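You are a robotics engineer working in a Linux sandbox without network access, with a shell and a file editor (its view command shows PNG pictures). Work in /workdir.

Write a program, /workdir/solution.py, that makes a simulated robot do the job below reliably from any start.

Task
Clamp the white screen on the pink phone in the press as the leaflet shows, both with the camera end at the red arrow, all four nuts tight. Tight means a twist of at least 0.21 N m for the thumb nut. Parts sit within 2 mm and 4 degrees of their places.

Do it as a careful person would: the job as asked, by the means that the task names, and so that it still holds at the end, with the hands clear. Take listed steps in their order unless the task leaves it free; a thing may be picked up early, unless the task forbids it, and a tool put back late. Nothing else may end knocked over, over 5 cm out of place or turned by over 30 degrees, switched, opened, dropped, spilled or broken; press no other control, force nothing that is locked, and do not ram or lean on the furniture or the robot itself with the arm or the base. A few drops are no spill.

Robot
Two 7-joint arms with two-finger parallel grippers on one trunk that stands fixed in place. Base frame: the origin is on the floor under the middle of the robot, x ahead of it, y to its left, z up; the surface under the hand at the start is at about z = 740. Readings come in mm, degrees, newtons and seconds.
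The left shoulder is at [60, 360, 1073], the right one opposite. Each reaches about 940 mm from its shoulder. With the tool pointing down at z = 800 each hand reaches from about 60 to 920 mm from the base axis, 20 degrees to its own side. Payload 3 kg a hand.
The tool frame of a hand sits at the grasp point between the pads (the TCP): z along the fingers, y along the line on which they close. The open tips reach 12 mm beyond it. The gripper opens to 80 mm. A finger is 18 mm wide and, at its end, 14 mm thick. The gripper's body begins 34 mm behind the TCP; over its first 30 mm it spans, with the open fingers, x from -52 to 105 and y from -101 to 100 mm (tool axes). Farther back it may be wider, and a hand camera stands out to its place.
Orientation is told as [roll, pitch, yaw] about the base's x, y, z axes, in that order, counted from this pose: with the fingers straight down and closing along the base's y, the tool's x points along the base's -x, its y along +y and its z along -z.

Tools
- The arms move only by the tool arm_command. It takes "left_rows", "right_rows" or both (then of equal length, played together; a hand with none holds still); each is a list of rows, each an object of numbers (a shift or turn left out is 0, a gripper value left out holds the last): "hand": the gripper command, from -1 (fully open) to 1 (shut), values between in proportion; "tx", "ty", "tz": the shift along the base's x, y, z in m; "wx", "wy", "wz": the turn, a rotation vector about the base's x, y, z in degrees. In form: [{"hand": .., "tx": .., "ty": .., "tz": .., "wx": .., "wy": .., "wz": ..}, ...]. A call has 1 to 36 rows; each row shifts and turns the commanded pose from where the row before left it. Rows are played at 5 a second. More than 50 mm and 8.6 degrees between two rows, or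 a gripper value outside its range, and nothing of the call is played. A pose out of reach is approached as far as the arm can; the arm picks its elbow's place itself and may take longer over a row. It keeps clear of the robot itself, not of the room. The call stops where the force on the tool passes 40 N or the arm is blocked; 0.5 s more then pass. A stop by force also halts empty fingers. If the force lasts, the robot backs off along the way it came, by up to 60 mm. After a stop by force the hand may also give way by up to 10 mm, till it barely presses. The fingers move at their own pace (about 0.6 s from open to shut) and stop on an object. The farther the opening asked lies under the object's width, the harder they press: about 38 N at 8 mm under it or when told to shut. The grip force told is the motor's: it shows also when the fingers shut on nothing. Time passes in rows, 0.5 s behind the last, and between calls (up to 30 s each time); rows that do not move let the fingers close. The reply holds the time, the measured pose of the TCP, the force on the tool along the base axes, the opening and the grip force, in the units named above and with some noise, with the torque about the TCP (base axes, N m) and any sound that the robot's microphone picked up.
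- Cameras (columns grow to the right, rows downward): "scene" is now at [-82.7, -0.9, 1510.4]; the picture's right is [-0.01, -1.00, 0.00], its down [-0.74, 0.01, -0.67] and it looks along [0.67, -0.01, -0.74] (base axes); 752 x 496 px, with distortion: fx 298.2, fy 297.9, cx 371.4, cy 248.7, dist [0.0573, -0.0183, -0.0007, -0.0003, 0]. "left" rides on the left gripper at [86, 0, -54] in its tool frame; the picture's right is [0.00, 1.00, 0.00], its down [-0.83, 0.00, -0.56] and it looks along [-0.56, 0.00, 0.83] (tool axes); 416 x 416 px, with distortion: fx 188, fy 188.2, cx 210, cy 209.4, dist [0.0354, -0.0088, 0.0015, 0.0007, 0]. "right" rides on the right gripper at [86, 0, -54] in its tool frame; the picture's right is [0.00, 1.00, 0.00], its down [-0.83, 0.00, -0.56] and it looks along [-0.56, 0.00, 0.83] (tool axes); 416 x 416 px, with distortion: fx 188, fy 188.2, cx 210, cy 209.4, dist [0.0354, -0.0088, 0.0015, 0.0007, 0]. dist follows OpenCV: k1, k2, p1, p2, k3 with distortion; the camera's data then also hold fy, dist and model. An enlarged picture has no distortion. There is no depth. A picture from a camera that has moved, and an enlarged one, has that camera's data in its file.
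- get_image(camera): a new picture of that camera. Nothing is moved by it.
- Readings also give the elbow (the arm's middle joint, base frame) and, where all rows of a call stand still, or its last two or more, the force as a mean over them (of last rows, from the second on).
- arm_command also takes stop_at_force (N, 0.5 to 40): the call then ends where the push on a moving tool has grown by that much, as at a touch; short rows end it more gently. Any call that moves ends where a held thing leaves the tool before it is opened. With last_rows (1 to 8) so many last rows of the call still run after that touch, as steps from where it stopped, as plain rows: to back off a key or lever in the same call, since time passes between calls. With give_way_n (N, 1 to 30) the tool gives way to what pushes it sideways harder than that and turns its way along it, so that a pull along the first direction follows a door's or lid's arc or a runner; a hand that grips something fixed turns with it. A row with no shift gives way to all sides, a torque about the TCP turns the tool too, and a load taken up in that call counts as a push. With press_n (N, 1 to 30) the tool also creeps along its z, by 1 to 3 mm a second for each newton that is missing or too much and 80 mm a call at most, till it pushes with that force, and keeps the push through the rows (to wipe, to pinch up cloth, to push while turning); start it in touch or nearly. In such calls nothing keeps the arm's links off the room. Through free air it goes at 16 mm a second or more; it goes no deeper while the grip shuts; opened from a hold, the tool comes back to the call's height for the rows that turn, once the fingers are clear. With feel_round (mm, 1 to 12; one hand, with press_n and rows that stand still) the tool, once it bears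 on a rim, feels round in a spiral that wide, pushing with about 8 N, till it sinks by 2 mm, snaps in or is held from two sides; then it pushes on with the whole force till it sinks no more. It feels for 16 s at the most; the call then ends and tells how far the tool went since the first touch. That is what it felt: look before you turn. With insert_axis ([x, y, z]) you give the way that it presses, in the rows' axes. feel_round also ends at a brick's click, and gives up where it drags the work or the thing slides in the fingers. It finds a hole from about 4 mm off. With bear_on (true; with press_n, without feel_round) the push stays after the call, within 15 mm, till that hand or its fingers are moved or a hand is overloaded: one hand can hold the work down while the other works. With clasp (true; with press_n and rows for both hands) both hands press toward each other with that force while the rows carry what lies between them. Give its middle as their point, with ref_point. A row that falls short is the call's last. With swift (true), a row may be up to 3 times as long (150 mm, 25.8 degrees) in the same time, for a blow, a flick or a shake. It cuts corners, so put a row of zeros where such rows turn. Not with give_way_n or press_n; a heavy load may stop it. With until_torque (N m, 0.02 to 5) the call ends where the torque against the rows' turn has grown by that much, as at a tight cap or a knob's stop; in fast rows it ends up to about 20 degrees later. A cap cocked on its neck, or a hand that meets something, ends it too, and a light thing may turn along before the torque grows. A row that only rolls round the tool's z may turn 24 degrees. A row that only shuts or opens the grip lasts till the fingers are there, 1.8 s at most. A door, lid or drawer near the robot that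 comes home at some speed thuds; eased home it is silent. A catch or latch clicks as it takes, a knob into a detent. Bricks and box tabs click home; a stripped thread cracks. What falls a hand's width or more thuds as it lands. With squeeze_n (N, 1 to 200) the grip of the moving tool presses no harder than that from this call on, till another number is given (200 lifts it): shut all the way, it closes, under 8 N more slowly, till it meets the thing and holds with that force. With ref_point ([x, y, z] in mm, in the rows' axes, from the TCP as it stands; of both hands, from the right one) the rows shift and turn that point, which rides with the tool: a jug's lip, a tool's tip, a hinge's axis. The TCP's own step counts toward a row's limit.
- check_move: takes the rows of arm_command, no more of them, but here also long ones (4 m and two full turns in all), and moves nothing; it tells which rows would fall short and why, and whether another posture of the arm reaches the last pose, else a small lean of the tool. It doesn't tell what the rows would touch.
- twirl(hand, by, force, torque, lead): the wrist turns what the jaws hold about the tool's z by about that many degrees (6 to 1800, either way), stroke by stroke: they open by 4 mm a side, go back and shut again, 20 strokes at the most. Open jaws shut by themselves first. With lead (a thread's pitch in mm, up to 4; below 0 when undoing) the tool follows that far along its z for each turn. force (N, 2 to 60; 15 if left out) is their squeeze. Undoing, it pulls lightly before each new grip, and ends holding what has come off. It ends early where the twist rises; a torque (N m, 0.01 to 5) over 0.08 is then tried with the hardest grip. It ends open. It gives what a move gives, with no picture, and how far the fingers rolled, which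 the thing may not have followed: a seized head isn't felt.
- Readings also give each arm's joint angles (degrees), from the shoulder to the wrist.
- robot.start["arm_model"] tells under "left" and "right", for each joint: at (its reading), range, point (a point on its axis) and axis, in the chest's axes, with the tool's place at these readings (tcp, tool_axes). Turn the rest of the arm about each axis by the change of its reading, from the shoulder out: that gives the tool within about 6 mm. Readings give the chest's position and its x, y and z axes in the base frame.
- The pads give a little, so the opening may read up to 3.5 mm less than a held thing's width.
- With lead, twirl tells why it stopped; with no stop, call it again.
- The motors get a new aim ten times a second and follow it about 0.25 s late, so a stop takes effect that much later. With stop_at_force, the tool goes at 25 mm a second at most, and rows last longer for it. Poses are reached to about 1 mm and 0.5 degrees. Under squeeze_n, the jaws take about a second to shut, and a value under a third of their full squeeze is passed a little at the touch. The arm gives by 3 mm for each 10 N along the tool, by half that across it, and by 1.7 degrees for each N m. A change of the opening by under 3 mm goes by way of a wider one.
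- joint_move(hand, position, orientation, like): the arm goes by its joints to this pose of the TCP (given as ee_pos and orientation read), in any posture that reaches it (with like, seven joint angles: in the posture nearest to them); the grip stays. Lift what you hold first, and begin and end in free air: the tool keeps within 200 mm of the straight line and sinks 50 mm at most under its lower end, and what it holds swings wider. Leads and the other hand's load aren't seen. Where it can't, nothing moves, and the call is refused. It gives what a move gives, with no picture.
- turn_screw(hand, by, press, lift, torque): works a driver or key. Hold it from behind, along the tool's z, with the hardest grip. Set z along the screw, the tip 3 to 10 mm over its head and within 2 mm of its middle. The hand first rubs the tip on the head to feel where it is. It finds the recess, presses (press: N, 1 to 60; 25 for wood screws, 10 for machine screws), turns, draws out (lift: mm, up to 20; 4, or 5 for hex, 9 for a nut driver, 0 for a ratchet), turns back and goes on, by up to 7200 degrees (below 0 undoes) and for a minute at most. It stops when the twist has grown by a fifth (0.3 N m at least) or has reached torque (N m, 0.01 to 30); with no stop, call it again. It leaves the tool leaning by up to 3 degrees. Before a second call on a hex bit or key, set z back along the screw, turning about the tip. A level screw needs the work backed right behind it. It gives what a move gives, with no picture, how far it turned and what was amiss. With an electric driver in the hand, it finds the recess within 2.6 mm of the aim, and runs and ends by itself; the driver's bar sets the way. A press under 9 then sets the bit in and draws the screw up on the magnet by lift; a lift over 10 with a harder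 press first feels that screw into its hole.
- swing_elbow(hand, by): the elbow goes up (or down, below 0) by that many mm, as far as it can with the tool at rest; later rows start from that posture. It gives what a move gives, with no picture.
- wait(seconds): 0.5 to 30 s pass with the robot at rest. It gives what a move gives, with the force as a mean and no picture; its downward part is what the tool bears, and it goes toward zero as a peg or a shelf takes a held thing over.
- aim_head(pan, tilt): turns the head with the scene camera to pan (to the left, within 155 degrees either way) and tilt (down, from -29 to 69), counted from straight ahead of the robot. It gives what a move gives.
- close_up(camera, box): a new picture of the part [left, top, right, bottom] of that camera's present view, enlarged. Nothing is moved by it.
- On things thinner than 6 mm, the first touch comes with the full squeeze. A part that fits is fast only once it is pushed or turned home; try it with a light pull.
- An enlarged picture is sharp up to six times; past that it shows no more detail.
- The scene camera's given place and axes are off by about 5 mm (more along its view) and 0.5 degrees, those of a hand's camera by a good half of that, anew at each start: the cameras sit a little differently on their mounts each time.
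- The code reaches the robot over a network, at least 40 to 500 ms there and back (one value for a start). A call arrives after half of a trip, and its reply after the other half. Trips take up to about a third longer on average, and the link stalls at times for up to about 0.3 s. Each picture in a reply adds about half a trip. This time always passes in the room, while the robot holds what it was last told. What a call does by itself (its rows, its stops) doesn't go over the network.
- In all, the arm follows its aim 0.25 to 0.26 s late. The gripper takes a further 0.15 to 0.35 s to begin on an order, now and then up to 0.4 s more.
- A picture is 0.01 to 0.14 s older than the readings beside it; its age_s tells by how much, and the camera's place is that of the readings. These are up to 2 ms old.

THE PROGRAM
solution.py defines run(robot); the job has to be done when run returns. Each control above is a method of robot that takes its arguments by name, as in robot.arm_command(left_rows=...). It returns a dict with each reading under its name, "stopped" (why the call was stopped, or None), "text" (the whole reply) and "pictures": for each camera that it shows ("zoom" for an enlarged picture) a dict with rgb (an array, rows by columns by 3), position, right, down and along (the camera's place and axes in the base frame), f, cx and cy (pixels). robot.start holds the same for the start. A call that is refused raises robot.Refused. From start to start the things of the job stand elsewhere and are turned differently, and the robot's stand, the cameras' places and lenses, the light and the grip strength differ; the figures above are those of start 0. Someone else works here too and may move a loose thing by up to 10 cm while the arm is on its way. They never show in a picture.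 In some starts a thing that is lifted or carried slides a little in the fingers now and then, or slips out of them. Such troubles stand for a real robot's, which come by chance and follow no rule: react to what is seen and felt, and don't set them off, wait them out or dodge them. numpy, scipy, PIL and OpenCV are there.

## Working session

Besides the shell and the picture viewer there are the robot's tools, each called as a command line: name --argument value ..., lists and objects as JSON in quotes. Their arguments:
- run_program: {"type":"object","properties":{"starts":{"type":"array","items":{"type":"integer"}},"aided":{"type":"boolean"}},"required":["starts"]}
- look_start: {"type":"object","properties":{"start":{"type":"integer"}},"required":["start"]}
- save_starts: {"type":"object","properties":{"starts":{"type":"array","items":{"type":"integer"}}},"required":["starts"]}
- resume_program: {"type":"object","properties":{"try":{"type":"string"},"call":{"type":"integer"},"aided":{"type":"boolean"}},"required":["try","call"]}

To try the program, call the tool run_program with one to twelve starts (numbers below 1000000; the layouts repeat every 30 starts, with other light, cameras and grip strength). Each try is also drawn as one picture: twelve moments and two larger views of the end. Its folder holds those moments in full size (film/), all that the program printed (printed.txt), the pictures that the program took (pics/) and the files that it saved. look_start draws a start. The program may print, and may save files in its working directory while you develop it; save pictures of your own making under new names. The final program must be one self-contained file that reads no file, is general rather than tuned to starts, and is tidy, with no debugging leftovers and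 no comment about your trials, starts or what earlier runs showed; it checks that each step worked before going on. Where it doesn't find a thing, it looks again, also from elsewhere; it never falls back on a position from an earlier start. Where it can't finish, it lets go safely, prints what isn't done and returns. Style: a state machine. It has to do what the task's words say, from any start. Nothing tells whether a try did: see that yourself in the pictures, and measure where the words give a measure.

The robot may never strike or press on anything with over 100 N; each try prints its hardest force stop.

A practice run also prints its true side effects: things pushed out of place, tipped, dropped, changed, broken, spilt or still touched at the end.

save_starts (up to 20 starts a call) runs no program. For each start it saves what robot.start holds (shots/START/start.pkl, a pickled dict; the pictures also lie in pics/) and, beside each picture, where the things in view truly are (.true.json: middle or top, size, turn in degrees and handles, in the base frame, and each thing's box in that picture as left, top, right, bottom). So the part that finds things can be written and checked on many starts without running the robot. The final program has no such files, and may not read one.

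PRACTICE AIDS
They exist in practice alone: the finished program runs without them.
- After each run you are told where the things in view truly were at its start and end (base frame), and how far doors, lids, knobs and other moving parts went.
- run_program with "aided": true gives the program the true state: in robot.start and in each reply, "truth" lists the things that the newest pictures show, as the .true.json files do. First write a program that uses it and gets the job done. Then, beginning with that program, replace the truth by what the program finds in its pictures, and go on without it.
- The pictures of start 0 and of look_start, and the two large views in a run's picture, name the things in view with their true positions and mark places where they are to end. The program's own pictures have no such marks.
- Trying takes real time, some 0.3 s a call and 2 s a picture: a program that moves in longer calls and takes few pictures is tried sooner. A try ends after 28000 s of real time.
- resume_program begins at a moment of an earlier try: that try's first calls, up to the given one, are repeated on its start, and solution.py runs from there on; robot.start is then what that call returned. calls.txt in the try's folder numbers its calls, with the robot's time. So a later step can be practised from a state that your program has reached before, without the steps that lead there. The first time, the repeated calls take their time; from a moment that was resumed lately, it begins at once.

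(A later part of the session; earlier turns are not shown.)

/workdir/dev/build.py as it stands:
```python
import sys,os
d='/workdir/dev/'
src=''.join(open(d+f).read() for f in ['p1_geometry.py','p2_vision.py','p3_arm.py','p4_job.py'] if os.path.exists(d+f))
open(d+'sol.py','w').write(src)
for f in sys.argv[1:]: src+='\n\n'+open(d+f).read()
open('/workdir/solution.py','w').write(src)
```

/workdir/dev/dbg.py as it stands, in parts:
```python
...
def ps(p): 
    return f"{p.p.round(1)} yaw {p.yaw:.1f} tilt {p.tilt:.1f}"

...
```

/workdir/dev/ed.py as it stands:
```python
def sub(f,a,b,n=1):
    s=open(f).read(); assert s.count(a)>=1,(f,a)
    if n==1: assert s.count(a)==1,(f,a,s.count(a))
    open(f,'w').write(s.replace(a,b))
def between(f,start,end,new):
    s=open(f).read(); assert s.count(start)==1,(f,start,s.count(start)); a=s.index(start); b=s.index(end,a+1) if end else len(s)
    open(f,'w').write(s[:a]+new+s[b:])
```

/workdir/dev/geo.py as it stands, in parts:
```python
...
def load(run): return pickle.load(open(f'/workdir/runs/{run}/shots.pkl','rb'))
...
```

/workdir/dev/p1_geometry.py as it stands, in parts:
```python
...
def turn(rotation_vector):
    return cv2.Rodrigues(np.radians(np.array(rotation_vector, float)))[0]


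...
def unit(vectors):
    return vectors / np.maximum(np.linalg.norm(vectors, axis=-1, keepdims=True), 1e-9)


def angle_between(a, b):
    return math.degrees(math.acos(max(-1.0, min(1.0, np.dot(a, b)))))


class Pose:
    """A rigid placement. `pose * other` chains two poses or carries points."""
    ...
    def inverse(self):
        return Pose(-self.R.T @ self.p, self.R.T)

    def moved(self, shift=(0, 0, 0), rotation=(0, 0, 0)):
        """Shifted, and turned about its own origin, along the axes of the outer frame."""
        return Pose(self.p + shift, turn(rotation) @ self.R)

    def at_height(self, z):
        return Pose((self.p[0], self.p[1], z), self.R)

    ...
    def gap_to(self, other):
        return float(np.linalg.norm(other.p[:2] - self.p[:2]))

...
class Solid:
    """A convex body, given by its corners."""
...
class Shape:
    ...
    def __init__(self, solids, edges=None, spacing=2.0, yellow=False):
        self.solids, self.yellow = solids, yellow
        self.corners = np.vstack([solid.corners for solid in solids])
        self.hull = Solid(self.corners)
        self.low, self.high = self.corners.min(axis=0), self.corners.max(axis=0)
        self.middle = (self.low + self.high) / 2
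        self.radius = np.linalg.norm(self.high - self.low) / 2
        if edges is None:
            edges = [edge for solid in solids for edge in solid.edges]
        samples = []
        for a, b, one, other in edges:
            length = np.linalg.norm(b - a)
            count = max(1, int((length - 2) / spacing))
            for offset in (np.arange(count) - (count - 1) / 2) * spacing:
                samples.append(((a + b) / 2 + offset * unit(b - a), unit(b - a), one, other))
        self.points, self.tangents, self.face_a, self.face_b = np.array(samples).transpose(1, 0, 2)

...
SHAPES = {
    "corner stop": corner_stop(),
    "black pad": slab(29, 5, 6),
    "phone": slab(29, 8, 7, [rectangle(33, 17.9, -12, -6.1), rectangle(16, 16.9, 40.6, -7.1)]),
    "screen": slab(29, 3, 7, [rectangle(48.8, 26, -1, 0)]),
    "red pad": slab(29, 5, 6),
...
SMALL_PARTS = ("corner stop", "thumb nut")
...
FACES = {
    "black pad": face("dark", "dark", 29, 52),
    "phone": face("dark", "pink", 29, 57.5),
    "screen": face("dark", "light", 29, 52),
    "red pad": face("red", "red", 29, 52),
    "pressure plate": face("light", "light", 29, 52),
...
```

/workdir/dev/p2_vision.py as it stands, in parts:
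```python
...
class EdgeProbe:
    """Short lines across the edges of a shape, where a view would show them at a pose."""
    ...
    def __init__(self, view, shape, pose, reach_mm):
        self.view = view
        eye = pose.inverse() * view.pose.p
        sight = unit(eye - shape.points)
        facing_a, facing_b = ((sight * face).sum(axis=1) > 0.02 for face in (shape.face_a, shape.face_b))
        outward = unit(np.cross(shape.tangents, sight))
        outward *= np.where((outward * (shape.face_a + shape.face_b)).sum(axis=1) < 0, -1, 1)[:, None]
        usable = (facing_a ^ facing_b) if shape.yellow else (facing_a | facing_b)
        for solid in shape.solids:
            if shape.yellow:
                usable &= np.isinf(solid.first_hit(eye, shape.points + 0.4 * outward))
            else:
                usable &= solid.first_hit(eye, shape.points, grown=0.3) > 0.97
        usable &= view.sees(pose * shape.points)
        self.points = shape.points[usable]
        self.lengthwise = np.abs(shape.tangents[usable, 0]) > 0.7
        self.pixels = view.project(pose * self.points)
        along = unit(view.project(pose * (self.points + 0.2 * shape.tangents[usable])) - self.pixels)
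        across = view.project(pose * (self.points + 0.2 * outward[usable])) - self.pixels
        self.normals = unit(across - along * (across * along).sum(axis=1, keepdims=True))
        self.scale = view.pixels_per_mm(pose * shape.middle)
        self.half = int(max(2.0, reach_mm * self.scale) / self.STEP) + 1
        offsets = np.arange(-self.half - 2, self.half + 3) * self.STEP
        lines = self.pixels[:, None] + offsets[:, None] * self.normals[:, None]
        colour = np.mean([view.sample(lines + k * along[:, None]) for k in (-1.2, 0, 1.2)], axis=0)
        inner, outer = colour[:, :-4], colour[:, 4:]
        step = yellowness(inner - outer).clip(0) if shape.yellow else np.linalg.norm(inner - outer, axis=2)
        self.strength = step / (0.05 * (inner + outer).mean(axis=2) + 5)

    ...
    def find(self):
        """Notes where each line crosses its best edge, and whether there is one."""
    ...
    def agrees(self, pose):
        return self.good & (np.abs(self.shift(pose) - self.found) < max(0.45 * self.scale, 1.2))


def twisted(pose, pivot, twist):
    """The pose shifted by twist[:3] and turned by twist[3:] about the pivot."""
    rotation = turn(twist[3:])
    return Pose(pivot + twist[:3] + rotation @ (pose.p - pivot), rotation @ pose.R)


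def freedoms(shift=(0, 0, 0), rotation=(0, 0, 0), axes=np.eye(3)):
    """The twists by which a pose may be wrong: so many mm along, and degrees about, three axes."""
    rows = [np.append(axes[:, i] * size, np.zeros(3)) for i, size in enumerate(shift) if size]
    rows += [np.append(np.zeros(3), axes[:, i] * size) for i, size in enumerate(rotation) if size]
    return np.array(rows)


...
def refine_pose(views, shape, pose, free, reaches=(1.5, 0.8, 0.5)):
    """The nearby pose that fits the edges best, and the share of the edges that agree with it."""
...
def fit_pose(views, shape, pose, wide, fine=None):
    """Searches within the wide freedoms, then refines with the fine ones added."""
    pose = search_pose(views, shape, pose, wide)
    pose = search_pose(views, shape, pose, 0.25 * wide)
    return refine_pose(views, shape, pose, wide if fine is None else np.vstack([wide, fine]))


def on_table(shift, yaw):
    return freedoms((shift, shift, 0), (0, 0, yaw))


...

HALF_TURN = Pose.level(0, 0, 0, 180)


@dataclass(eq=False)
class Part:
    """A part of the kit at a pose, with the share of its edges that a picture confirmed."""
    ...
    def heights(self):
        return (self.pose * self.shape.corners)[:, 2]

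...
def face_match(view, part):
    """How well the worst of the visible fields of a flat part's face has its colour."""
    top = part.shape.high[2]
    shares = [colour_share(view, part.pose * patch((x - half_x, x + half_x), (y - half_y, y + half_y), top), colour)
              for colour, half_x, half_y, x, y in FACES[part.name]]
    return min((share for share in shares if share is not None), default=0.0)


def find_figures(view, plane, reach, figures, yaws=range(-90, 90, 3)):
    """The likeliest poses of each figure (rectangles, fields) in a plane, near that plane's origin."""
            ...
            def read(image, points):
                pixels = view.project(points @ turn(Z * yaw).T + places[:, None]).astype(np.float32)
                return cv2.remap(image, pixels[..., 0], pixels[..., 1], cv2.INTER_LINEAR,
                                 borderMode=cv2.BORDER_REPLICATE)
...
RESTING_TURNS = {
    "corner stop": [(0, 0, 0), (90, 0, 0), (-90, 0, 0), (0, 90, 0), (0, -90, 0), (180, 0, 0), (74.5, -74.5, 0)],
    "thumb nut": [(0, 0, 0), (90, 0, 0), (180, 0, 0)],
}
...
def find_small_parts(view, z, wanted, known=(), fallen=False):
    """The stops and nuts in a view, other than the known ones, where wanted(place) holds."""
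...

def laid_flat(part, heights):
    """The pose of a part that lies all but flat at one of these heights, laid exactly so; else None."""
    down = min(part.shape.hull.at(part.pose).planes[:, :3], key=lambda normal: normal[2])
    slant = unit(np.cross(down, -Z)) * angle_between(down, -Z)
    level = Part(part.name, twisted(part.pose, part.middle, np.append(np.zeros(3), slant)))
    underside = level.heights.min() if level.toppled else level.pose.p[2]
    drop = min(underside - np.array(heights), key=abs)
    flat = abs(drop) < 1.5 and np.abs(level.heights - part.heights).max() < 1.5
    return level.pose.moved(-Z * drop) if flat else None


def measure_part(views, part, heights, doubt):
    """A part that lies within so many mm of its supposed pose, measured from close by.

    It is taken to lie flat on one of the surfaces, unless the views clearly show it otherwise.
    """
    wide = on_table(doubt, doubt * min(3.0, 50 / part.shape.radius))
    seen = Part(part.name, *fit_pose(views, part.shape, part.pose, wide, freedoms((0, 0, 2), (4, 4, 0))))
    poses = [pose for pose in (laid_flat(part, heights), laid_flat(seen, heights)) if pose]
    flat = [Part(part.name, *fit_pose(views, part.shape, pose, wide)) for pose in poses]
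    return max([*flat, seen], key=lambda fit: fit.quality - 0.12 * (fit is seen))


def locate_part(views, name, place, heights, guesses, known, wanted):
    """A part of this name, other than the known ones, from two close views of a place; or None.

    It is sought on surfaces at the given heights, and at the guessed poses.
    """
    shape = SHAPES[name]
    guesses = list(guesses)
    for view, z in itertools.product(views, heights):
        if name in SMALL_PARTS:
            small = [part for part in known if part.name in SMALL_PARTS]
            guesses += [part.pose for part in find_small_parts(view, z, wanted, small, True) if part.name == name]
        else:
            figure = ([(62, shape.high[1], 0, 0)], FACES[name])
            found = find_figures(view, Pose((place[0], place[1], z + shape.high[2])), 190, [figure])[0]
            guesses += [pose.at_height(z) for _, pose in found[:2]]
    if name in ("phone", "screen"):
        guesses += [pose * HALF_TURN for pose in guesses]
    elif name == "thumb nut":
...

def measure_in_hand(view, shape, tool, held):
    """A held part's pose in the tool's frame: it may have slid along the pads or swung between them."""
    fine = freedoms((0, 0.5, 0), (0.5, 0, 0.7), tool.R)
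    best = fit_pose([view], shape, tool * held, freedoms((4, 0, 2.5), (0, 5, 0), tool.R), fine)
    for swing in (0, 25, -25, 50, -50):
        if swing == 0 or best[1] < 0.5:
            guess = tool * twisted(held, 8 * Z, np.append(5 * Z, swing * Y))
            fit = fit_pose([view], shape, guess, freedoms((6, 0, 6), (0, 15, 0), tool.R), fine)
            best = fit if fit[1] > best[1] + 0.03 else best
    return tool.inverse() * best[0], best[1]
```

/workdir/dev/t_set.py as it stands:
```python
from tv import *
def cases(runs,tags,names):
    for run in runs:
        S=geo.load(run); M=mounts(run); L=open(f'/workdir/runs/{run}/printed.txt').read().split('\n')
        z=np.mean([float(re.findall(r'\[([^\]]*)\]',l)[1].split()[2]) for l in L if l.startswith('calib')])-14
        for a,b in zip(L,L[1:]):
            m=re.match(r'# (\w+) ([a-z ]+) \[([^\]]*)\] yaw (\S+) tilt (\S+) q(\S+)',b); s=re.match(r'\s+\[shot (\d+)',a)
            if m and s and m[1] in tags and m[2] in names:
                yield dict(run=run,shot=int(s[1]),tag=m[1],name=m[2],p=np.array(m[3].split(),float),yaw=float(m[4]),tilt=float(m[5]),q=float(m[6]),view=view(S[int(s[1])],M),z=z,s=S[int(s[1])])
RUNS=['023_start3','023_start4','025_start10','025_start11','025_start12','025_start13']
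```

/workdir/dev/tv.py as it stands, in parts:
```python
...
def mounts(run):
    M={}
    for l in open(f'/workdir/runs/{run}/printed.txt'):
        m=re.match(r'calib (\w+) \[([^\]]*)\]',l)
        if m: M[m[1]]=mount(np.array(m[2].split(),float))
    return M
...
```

View /workdir/pics/m.png

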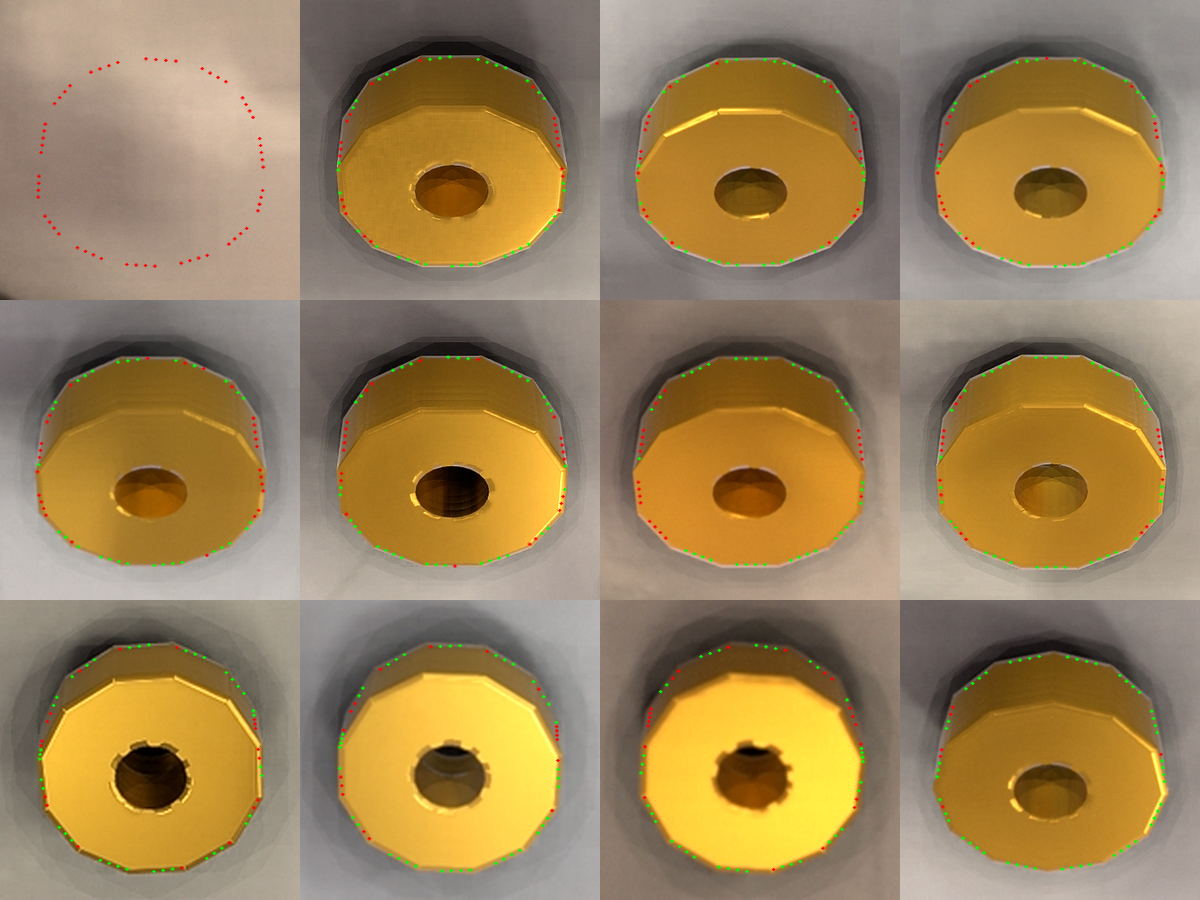

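```bash
cd /workdir/dev; cat > e6.py <<'EOF'
from ed import *
f='p2_vision.py'
sub(f,"""        self.view = view
        eye = pose.inverse()""","""        self.view = view
        self.tolerance = 0.7 if shape.yellow else 0.45
        eye = pose.inverse()""")
sub(f,"< max(0.45 * self.scale, 1.2))","< max(self.tolerance * self.scale, 1.2))")
sub(f,"self.half = int(max(2.0, reach_mm * self.scale) / self.STEP) + 1","self.half = int(max(2.0, max(reach_mm, 1.1 * self.tolerance) * self.scale) / self.STEP) + 1")
between(f,"def laid_flat(part, heights):","def measure_in_hand(",'''def laid_flat(part, heights):
    """The nearest pose in which a part would rest on a surface at one of these heights."""
    downs = [part.pose.R @ turn(rotation).T @ -Z for rotation in RESTING_TURNS.get(part.name, [(0, 0, 0)])]
    down = min(downs, key=lambda direction: direction[2])
    slant = unit(np.cross(down, -Z)) * angle_between(down, -Z)
    level = Part(part.name, twisted(part.pose, part.middle, np.append(np.zeros(3), slant)))
    underside = level.heights.min() if level.toppled else level.pose.p[2]
    return level.pose.moved(-Z * min(underside - np.array(heights), key=abs))


def measure_part(views, part, heights, doubt):
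    """A part that lies within so many mm of its supposed pose, measured from close by.

    It is taken to lie flat on one of the surfaces, unless the views clearly show it otherwise.
    """
    wide = on_table(doubt, doubt * min(3.0, 50 / part.shape.radius))
    free = Part(part.name, *fit_pose(views, part.shape, part.pose, wide, freedoms((0, 0, 2), (4, 4, 0))))
    flat = [Part(part.name, *fit_pose(views, part.shape, laid_flat(start, heights), wide)) for start in (part, free)]
    return max([*flat, free], key=lambda fit: fit.quality - FLAT_BONUS * (fit is free))


def locate_part(views, name, place, heights, guesses, known, wanted):
    """A part of this name, other than the known ones, from two close views of a place; or None.

    It is sought on surfaces at the given heights, and at the guessed poses.
    """
    shape = SHAPES[name]
    guesses = list(guesses)
    for view, z in itertools.product(views, heights):
        if name in SMALL_PARTS:
            small = [part for part in known if part.name in SMALL_PARTS]
            guesses += [part.pose for part in find_small_parts(view, z, wanted, small, True) if part.name == name]
        else:
            figure = ([(62, shape.high[1], 0, 0)], FACES[name])
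            found = find_figures(view, Pose((place[0], place[1], z + shape.high[2])), 190, [figure])[0]
            guesses += [pose.at_height(z) for _, pose in found[:2]]
    if name in ("phone", "screen"):
        guesses += [pose * HALF_TURN for pose in guesses]
    elif name == "thumb nut":
        guesses += [pose * Pose((0, 0, 14), turn(X * 180)) for pose in guesses]
    scored = []
    for pose in guesses:
        free = Part(name, *refine_pose(views, shape, pose, freedoms((8, 8, 8), (8, 8, 8)), (8, 5, 3, 1.5, 0.8, 0.5)))
        flat = [Part(name, *refine_pose(views, shape, laid_flat(start, heights), on_table(4, 8), (4, 2, 0.8, 0.5)))
                for start in (Part(name, pose), free)]
        scored += [(part.quality - FLAT_BONUS * (part is free) - 0.12 * part.toppled, part) for part in (*flat, free)
                   if part.quality > 0.6 and part.heights.min() > min(heights) - 2.5
                   and all(part.gap_to(other) > 15 for other in known if other.name == name)
                   and (name in SMALL_PARTS or max(face_match(view, part) for view in views) > 0.5)]
    return max(scored, key=lambda pair: pair[0], default=(0, None))[1]


''')
sub(f,"""HALF_TURN = Pose.level(0, 0, 0, 180)
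""","""HALF_TURN = Pose.level(0, 0, 0, 180)
FLAT_BONUS = 0.15
""")
f='p1_geometry.py'
sub(f,"        self.hull = Solid(self.corners)\n","")
EOF
python3 e6.py; python3 build.py dbg.py; cat > t_nut2.py <<'EOF'
from t_set import *
for name in SMALL_PARTS:
  C=[c for c in cases(RUNS,('high','low'),(name,)) if c['tilt']<8 and c['p'][2]<746 and c['q']>.5]
  Q=[];W=[];T=[]
  for c in C:
    seen=measure_part([c['view']],Part(name,Pose.level(c['p'][0]+2,c['p'][1]-1,c['z'],c['yaw']+8)),c['z']+np.array([15,0,8]),10); Q.append(seen.quality); T.append(seen.pose.tilt>0.01 or abs(seen.pose.p[2]-c['z'])>.1)
    pose=seen.pose.moved((1.5,1.5,0)); W.append(EdgeProbe(c['view'],SHAPES[name],pose,.5).find().agrees(pose).mean())
  print(name,len(C),np.quantile(Q,[0,.1,.5,.9]).round(2),'shifted',np.quantile(W,[.5,.9,1]).round(2),'not flat',sum(T))
EOF
python3 t_nut2.py; cat > t_loc.py <<'EOF'
from t_set import *
for run in RUNS+['024_start5','024_start6']:
    S=geo.load(run); M=mounts(run); L=open(f'/workdir/runs/{run}/printed.txt').read().split('\n')
    z=np.mean([float(re.findall(r'\[([^\]]*)\]',l)[1].split()[2]) for l in L if l.startswith('calib')])-14
    for i,l in enumerate(L):
        m=re.match(r'# look_for ([a-z ]+) \[([^\]]*)\]',l)
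        if m:
            k=int(re.match(r'\s+\[shot (\d+)',L[i-1])[1]); place=np.array(m[2].split(),float)
            if 770<place[2]<800 or (m[1]=='thumb nut' and place[2]>800 and run=='025_start11') or 760<place[2]<770: continue
            V=[view(S[j],M) for j in (k-1,k)]
            p=locate_part(V,m[1],place,z+np.array([15,0,8,14,40]),[],[],lambda q:np.linalg.norm((q-place)[:2])<75)
            print(run,k,m[1],p and (ps(p.pose),round(p.quality,2)),'| was',L[i+1][8+len(m[1]):80] if 'found' in L[i+1] else None,flush=True)
EOF
timeout 550 python3 t_loc.py
```

```text
corner stop 48 [0.62 0.96 1.   1.  ] shifted [0.09 0.66 0.75] not flat 0
thumb nut 54 [0.68 0.81 0.87 0.94] shifted [0.16 0.24 0.28] not flat 0
023_start4 69 thumb nut ('[496.3  17.7 740.1] yaw 16.1 tilt 0.0', 0.82) | was  [443.4  62.4 742.9] yaw 66.0 tilt 22.0 q0.95
023_start4 87 thumb nut ('[443.7  61.6 743. ] yaw 25.1 tilt 23.5', 0.94) | was  [438.2  63.  743.4] yaw 12.0 tilt 21.6 q0.87
025_start10 91 thumb nut ('[605.2  59.  741.5] yaw -10.3 tilt 20.3', 0.91) | was  [604.9  59.  742.5] yaw -18.0 tilt 20.5 q0.90
025_start11 63 red pad ('[ 476.9 -330.6  753.7] yaw -86.9 tilt 0.0', 0.95) | was  [ 476.7 -330.6  754.7] yaw -86.9 tilt 0.0 q0.94
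025_start11 87 thumb nut ('[ 447.5 -199.4  741.5] yaw -1.6 tilt 19.1', 0.88) | was  [ 447.  -199.7  741.3] yaw 13.8 tilt 18.0 q0.89
025_start11 110 thumb nut ('[ 446.6 -201.1  743.4] yaw 5.8 tilt 22.9', 0.94) | was  [ 449.1 -195.6  744.4] yaw 33.8 tilt 25.9 q0.90
025_start11 114 thumb nut ('[ 447.7 -200.7  743.7] yaw -25.2 tilt 23.6', 0.95) | was  [ 448.4 -200.   743.5] yaw -17.4 tilt 23.0 q0.88
025_start11 117 thumb nut ('[ 448.5 -196.1  743.8] yaw 18.4 tilt 24.3', 0.9) | was  [ 446.7 -200.9  743.3] yaw 3.1 tilt 23.1 q0.93
025_start11 121 thumb nut ('[ 449.1 -196.6  743.6] yaw 59.6 tilt 25.0', 0.92) | was  [ 448.9 -196.2  744. ] yaw -3.9 tilt 24.2 q0.95
025_start11 124 thumb nut ('[ 448.9 -195.7  743.3] yaw 12.7 tilt 25.3', 0.94) | was  [ 447.2 -200.6  742.4] yaw 4.7 tilt 23.1 q0.94
025_start11 128 thumb nut ('[ 448.8 -196.2  743.7] yaw 27.4 tilt 24.8', 0.89) | was  [ 448.6 -195.6  744.2] yaw 4.8 tilt 25.7 q0.89
025_start11 131 thumb nut ('[ 443.5 -195.   742.7] yaw -1.8 tilt 20.5', 0.93) | was  [ 446.2 -202.   743.6] yaw -33.4 tilt 25.7 q0.91
025_start11 134 thumb nut ('[ 442.3 -195.4  743.1] yaw -1.0 tilt 23.6', 0.98) | was  [ 448.7 -195.7  744.5] yaw -1.8 tilt 26.4 q0.90
025_start12 34 black pad ('[562.8 190.6 753.8] yaw 87.1 tilt 0.0', 0.95) | was  [562.7 190.6 753.8] yaw 87.2 tilt 0.0 q0.93
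025_start12 63 clamp bar ('[ 694.2 -240.4  754.8] yaw 85.1 tilt 0.0', 0.94) | was  [ 752.3 -244.7  752. ] yaw -86.9 tilt 5.9 q0.85
025_start13 64 clamp bar ('[ 611.  -201.7  755.3] yaw 87.4 tilt 0.0', 0.85) | was  [ 611.6 -201.9  755.3] yaw 87.2 tilt 0.0 q0.87
024_start5 14 corner stop ('[419.6 -94.4 754.4] yaw 4.1 tilt 105.4', 1.0) | was None
024_start5 19 corner stop ('[ 417.6 -175.9  749.6] yaw 54.0 tilt 90.0', 0.99) | was  [ 417.7 -176.   749.6] yaw 53.8 tilt 90.0 q1.00
024_start5 23 corner stop ('[ 509.3 -144.7  739.6] yaw 16.6 tilt 0.0', 0.99) | was  [ 509.3 -144.6  739.6] yaw 16.7 tilt 0.0 q1.00
024_start5 44 corner stop ('[419.5 -94.2 754.4] yaw 4.8 tilt 105.4', 1.0) | was  [419.6 -94.1 753.9] yaw 5.2 tilt 105.0 q1.00
024_start6 14 corner stop ('[ 399.2 -228.6  750.4] yaw -35.1 tilt 90.0', 0.89) | was  [ 398.8 -228.2  750.4] yaw -37.2 tilt 90.0 q0.95
024_start6 18 corner stop ('[477.1  26.2 740.4] yaw 155.9 tilt 0.0', 0.91) | was  [507.4 -41.8 750.4] yaw -177.3 tilt 90.0 q0.77
024_start6 22 corner stop ('[480.4  26.4 740.4] yaw 162.5 tilt 0.0', 0.78) | was  [478.7  26.5 742.6] yaw 161.2 tilt 3.6 q0.89
024_start6 37 corner stop None | was None
024_start6 47 corner stop ('[429.8 -14.8 740.4] yaw -88.7 tilt 0.0', 0.99) | was  [429.9 -15.  740.4] yaw -88.5 tilt 0.0 q1.00
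024_start6 54 corner stop ('[ 633.2 -134.6  748.4] yaw 179.5 tilt 0.0', 0.72) | was None
024_start6 56 corner stop None | was None
024_start6 58 corner stop None | was None
024_start6 60 corner stop None | was None
024_start6 62 corner stop None | was None
024_start6 64 corner stop None | was None
024_start6 66 corner stop None | was None
024_start6 68 corner stop None | was None
Still running in the background as job /tmp/bash_jobs.1000/affc4c347924 (pid 5653).
```

```bash
cd /workdir; wc -l dev/*.py solution.py; ls runs | tail -8; ps aux | grep python | head
```

```text
     6 dev/build.py
    53 dev/dbg.py
    84 dev/e1.py
   134 dev/e2.py
    35 dev/e3.py
    13 dev/e4.py
    14 dev/e5.py
    67 dev/e6.py
     7 dev/ed.py
    33 dev/fit1.py
    40 dev/fit2.py
    98 dev/geo.py
    58 dev/lib0.py
    16 dev/mont.py
   310 dev/p1_geometry.py
   551 dev/p2_vision.py
   286 dev/p3_arm.py
   918 dev/p4_job.py
  2065 dev/sol.py
    17 dev/t_drift.py
    12 dev/t_loc.py
    14 dev/t_nut.py
     8 dev/t_nut2.py
    11 dev/t_nut3.py
    29 dev/t_plan.py
    30 dev/t_scene.py
    10 dev/t_set.py
    23 dev/t_why.py
    14 dev/t_why2.py
    11 dev/times.py
    23 dev/tv.py
    18 dev/x1.py
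    25 dev/x2.py
    31 dev/x3.py
    41 dev/x4.py
     9 dev/x5.py
    13 dev/x6.py
    26 dev/x7.py
    25 dev/x8.py
    31 dev/x9.py
    29 dev/xlib.py
  2120 solution.py
  7358 total
023_start4
024_start5
024_start6
025_start10
025_start11
025_start12
025_start13
026_start12
agent     5797  0.0  0.0   4320  2684 ?        S    03:24   0:00 grep python
```

```bash
cd /workdir/dev; cat p1_geometry.py
```

```text
"""Clamp the screen on the phone in the screen press, in the order of the leaflet.

Lengths are in mm, angles in degrees, forces in N; poses are in the robot's base frame
unless a name says otherwise.
"""
import copy
import dataclasses
import enum
import functools
import itertools
import math
from dataclasses import dataclass

import cv2
import numpy as np
from scipy.ndimage import map_coordinates, maximum_filter1d
from scipy.optimize import least_squares, linear_sum_assignment
from scipy.spatial import ConvexHull
from scipy.spatial.transform import Rotation


# --------------------------------------------------------------------------- geometry

X, Y, Z = np.eye(3)


def turn(rotation_vector):
    return cv2.Rodrigues(np.radians(np.array(rotation_vector, float)))[0]


def wrap(angle, period=360.0):
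    return (angle + period / 2) % period - period / 2


def unit(vectors):
    return vectors / np.maximum(np.linalg.norm(vectors, axis=-1, keepdims=True), 1e-9)


def angle_between(a, b):
    return math.degrees(math.acos(max(-1.0, min(1.0, np.dot(a, b)))))


class Pose:
    """A rigid placement. `pose * other` chains two poses or carries points."""

    def __init__(self, p=(0, 0, 0), R=None):
        self.p = np.array(p, float)
        self.R = np.eye(3) if R is None else np.array(R, float)

    @staticmethod
    def level(x, y, z, yaw):
        return Pose((x, y, z), turn(Z * yaw))

    def __mul__(self, other):
        if isinstance(other, Pose):
            return Pose(self * other.p, self.R @ other.R)
        return np.asarray(other, float) @ self.R.T + self.p

    def inverse(self):
        return Pose(-self.R.T @ self.p, self.R.T)

    def moved(self, shift=(0, 0, 0), rotation=(0, 0, 0)):
        """Shifted, and turned about its own origin, along the axes of the outer frame."""
        return Pose(self.p + shift, turn(rotation) @ self.R)

    def at_height(self, z):
        return Pose((self.p[0], self.p[1], z), self.R)

    def rotation_to(self, other):
        return Rotation.from_matrix(other.R @ self.R.T).as_rotvec(degrees=True)

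    def gap_to(self, other):
        return float(np.linalg.norm(other.p[:2] - self.p[:2]))

    @property
    def yaw(self):
        return math.degrees(math.atan2(self.R[1, 0], self.R[0, 0]))

    @property
    def tilt(self):
        return angle_between(self.R[:, 2], Z)


class Solid:
    """A convex body, given by its corners."""

    def __init__(self, corners):
        self.corners = np.array(corners, float)
        hull = ConvexHull(self.corners)
        self.planes = np.unique(hull.equations.round(6), axis=0)
        self.edges = []
        for i, neighbours in enumerate(hull.neighbors):
            for j in neighbours:
                one, other = hull.equations[i, :3], hull.equations[j, :3]
                if i < j and one @ other < 0.999:
                    a, b = np.intersect1d(hull.simplices[i], hull.simplices[j])
                    self.edges.append((self.corners[a], self.corners[b], one, other))

    def at(self, pose):
        placed = copy.copy(self)
        normals = self.planes[..., :3] @ pose.R.T
        placed.corners = pose * self.corners
        placed.planes = np.concatenate([normals, self.planes[..., 3:] - normals @ pose.p[:, None]], axis=-1)
        return placed

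    def first_hit(self, eye, points, grown=0.0):
        """Where the ray from the eye (0) through each point (1) enters; inf if it misses."""
        start = self.planes[:, :3] @ eye + self.planes[:, 3] - grown
        rate = (points - eye) @ self.planes[:, :3].T
        rate[np.abs(rate) < 1e-9] = 1e-9
        crossing = -start / rate
        enter = np.where(rate < 0, crossing, -np.inf).max(axis=1)
        leave = np.where(rate > 0, crossing, np.inf).min(axis=1)
        return np.where((enter < leave) & (leave > 0), enter, np.inf)


class Cluster:
    """Several solids, stacked so that their gaps to others can be worked out at once."""

    def __init__(self, solids):
        def stacked(arrays):
            most = max(len(array) for array in arrays)
            return np.array([np.resize(array, (most, array.shape[1])) for array in arrays])

        self.corners = stacked([solid.corners for solid in solids])
        self.planes = stacked([solid.planes for solid in solids])

    at = Solid.at

    def gaps_across_faces(self, other):
        heights = self.planes[..., :3].reshape(-1, 3) @ other.corners.transpose(1, 2, 0)
        return (heights.min(axis=0).reshape(*self.planes.shape[:2], -1) + self.planes[..., 3:]).max(axis=1)

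    def clearance(self, other):
        """A lower bound of the gap between two clusters; below 0 if they may overlap."""
        return np.maximum(self.gaps_across_faces(other), other.gaps_across_faces(self).T).min()


def prism(outline, low, high):
    return Solid([(x, y, z) for x, y in outline for z in (low, high)])


def rectangle(half_x, half_y, x=0.0, y=0.0):
    return [(x + sx * half_x, y + sy * half_y) for sx, sy in ((1, 1), (-1, 1), (-1, -1), (1, -1))]


def rounded_rectangle(half_x, half_y, radius):
    return rectangle(half_x, half_y - radius) + rectangle(half_x - radius, half_y)


def circle(radius, x=0.0, y=0.0, sides=12, phase=0.0):
    angles = np.radians(phase + np.arange(sides) * 360 / sides)
    return list(zip(x + radius * np.cos(angles), y + radius * np.sin(angles)))


def drawn(outline, z):
    """The edges of a figure on a face that looks up."""
    corners = [np.array([x, y, z], float) for x, y in outline]
    return [(a, b, Z, Z) for a, b in zip(corners, corners[1:] + corners[:1])]


class Shape:
    """A thing as convex solids, with sample points on the edges that a camera can find."""

    def __init__(self, solids, edges=None, spacing=2.0, yellow=False):
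        self.solids, self.yellow = solids, yellow
        self.corners = np.vstack([solid.corners for solid in solids])
        self.low, self.high = self.corners.min(axis=0), self.corners.max(axis=0)
        self.middle = (self.low + self.high) / 2
        self.radius = np.linalg.norm(self.high - self.low) / 2
        if edges is None:
            edges = [edge for solid in solids for edge in solid.edges]
        samples = []
        for a, b, one, other in edges:
            length = np.linalg.norm(b - a)
            count = max(1, int((length - 2) / spacing))
            for offset in (np.arange(count) - (count - 1) / 2) * spacing:
                samples.append(((a + b) / 2 + offset * unit(b - a), unit(b - a), one, other))
        self.points, self.tangents, self.face_a, self.face_b = np.array(samples).transpose(1, 0, 2)

    def at(self, pose):
        return [solid.at(pose) for solid in self.solids]


# --------------------------------------------------------------------------- the kit

ROUGH_TABLE_Z = 740.0
SIGNS = ((1, 1), (-1, 1), (-1, -1), (1, -1))

# The press: origin in the middle of its top face, x towards the red arrow.
PRESS_THICKNESS = 14.0
SOCKETS = [(64.0 * sx, 31.0 * sy) for sx, sy in SIGNS]
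SOCKET_DEPTH = 5.0
STOP_TOP = 26.0
POSTS = [(30.0 * sx, 48.0 * sy) for sx, sy in SIGNS]
POST_HEIGHT = 55.0
ARROW = [(79.5, 12.0), (79.5, -12.0), (92.3, 0.0)]
PRESS_SLAB = prism(rounded_rectangle(95, 65, 6), -PRESS_THICKNESS, 0)
POST_SOLIDS = [prism(circle(radius, x, y), 0, height) for x, y in POSTS
               for radius, height in ((5.5, 30), (4.0, POST_HEIGHT))]


def long_edges(solid):
    """The level edges of a slab, without its rounded corners."""
    return [edge for edge in solid.edges
            if abs(edge[0][2] - edge[1][2]) < 0.1 and np.linalg.norm(edge[0] - edge[1]) > 12]


def slab(half_width, thickness, radius, marks=()):
    body = prism(rounded_rectangle(62, half_width, radius), 0, thickness)
    return Shape([body], long_edges(body) + [e for mark in marks for e in drawn(mark, thickness)], 2.5)


def corner_stop():
    """A square foot with two walls, on its +x and +y sides, bevelled at the top."""
    profile = ((10, 5), (10, 31), (1, 31), (-1.5, 26), (-1.5, 5))
    wall = np.array([(x, y, z) for x, z in profile for y in (-10, 10)], float)
    foot = prism(rectangle(9.85, 9.85), 0.6, 5)
    return Shape([foot, Solid(wall), Solid(wall[:, [1, 0, 2]])], spacing=1.5, yellow=True)


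def press_shape(empty_sockets, outline=True):
    edges = [edge for x, y in empty_sockets for edge in drawn(rectangle(10.25, 10.25, x, y), 0)]
    if outline:
        edges += [edge for edge in long_edges(PRESS_SLAB) if edge[0][2] == 0] + drawn(ARROW, 0)
    return Shape([PRESS_SLAB] + POST_SOLIDS, edges)


# The parts: origin in the middle of the underside, x towards the camera end.
SHAPES = {
    "corner stop": corner_stop(),
    "black pad": slab(29, 5, 6),
    "phone": slab(29, 8, 7, [rectangle(33, 17.9, -12, -6.1), rectangle(16, 16.9, 40.6, -7.1)]),
    "screen": slab(29, 3, 7, [rectangle(48.8, 26, -1, 0)]),
    "red pad": slab(29, 5, 6),
    "pressure plate": slab(29, 10, 6),
    "clamp bar": slab(10, 10, 0.5, [circle(4.8, x) for x in (-48, 48)]),
    "thumb nut": Shape([prism(circle(13.8, phase=15), 5, 14), prism(circle(8, phase=15), 0, 5)], spacing=1.2, yellow=True),
}
LAYERS = ("black pad", "phone", "screen", "red pad", "pressure plate")
SMALL_PARTS = ("corner stop", "thumb nut")


def face(middle, ends, half_width, end_start):
    """Coloured fields of a top face: (colour, half length, half width, x and y of the middle)."""
    return [(middle, 20, 0.4 * half_width, 0, 0)] + [
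        (ends, (60.5 - end_start) / 2, 0.7 * half_width, sign * (60.5 + end_start) / 2, 0) for sign in (1, -1)]


FACES = {
    "black pad": face("dark", "dark", 29, 52),
    "phone": face("dark", "pink", 29, 57.5),
    "screen": face("dark", "light", 29, 52),
    "red pad": face("red", "red", 29, 52),
    "pressure plate": face("light", "light", 29, 52),
    "clamp bar": face("blue", "blue", 10, 54),
}

# The flat parts are laid out on risers, on thin boards.
BOARD_THICKNESS = 8.0
RISER_HEIGHT = 15.0
TRAY_HEIGHT = 72.0

# The leaflet: origin in the middle of its foot, leaning away along x.
LEAFLET_SIZE = (420.0, 300.0)
LEAFLET_LEAN = 30.0
LEAFLET_FOOT = 5.0
LEAFLET_ROWS = (7.9, 95.1, 182.3, 269.5)
LEAFLET_COLUMNS = (-200.6, -100.3, 0.0, 100.3, 200.6)


def on_leaflet(across, up):
    lean = math.radians(LEAFLET_LEAN)
    across, up = np.broadcast_arrays(across, up)
    return np.stack([up * math.sin(lean), across, LEAFLET_FOOT + up * math.cos(lean)], axis=-1).reshape(-1, 3)


LEAFLET_FACE = on_leaflet(np.array([[-0.5], [0.5]]) * LEAFLET_SIZE[0], np.array([0, LEAFLET_SIZE[1]]))
LEAFLET = Solid(np.vstack([LEAFLET_FACE, LEAFLET_FACE * (1, 1, 0)]))


# --------------------------------------------------------------------------- the gripper

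TOOL_DOWN = np.diag([-1.0, 1.0, -1.0])
FINGER_TIP = 12.0
MOUNT = Pose((86, 0, -54), np.array([[0, 1, 0], [-0.8271, 0, -0.5621], [-0.5621, 0, 0.8271]]).T)
PALM = [
    Solid([(x, y, z) for z, half in ((-34, 19), (-100, 32)) for x, y in rectangle(half, 102)]),
    prism(rectangle(13, 18, x=-40), -86, -44),
    prism(circle(90), -310, -100),
]
CAMERA_BODY = prism(rectangle(19, 15, x=87), -90, -36)


@functools.cache
def fingers(opening):
    """Both fingers in the tool's frame, each as its pad and its shank."""
    solids = []
    for side in (1, -1):
        def ring(z, half_x, inner, outer):
            return [(x, side * (opening / 2 + y), z) for x in (-half_x, half_x) for y in (inner, outer)]
        solids.append(Solid(ring(FINGER_TIP, 9, 0, 14) + ring(-7, 9, 0, 15)))
        solids.append(Solid(ring(-7, 9, 6, 15) + ring(-26, 11, 10, 27) + ring(-34, 11, 10, 27)))
    return solids


@functools.cache
def gripper(opening):
    return Cluster(fingers(opening) + PALM + [CAMERA_BODY])
```

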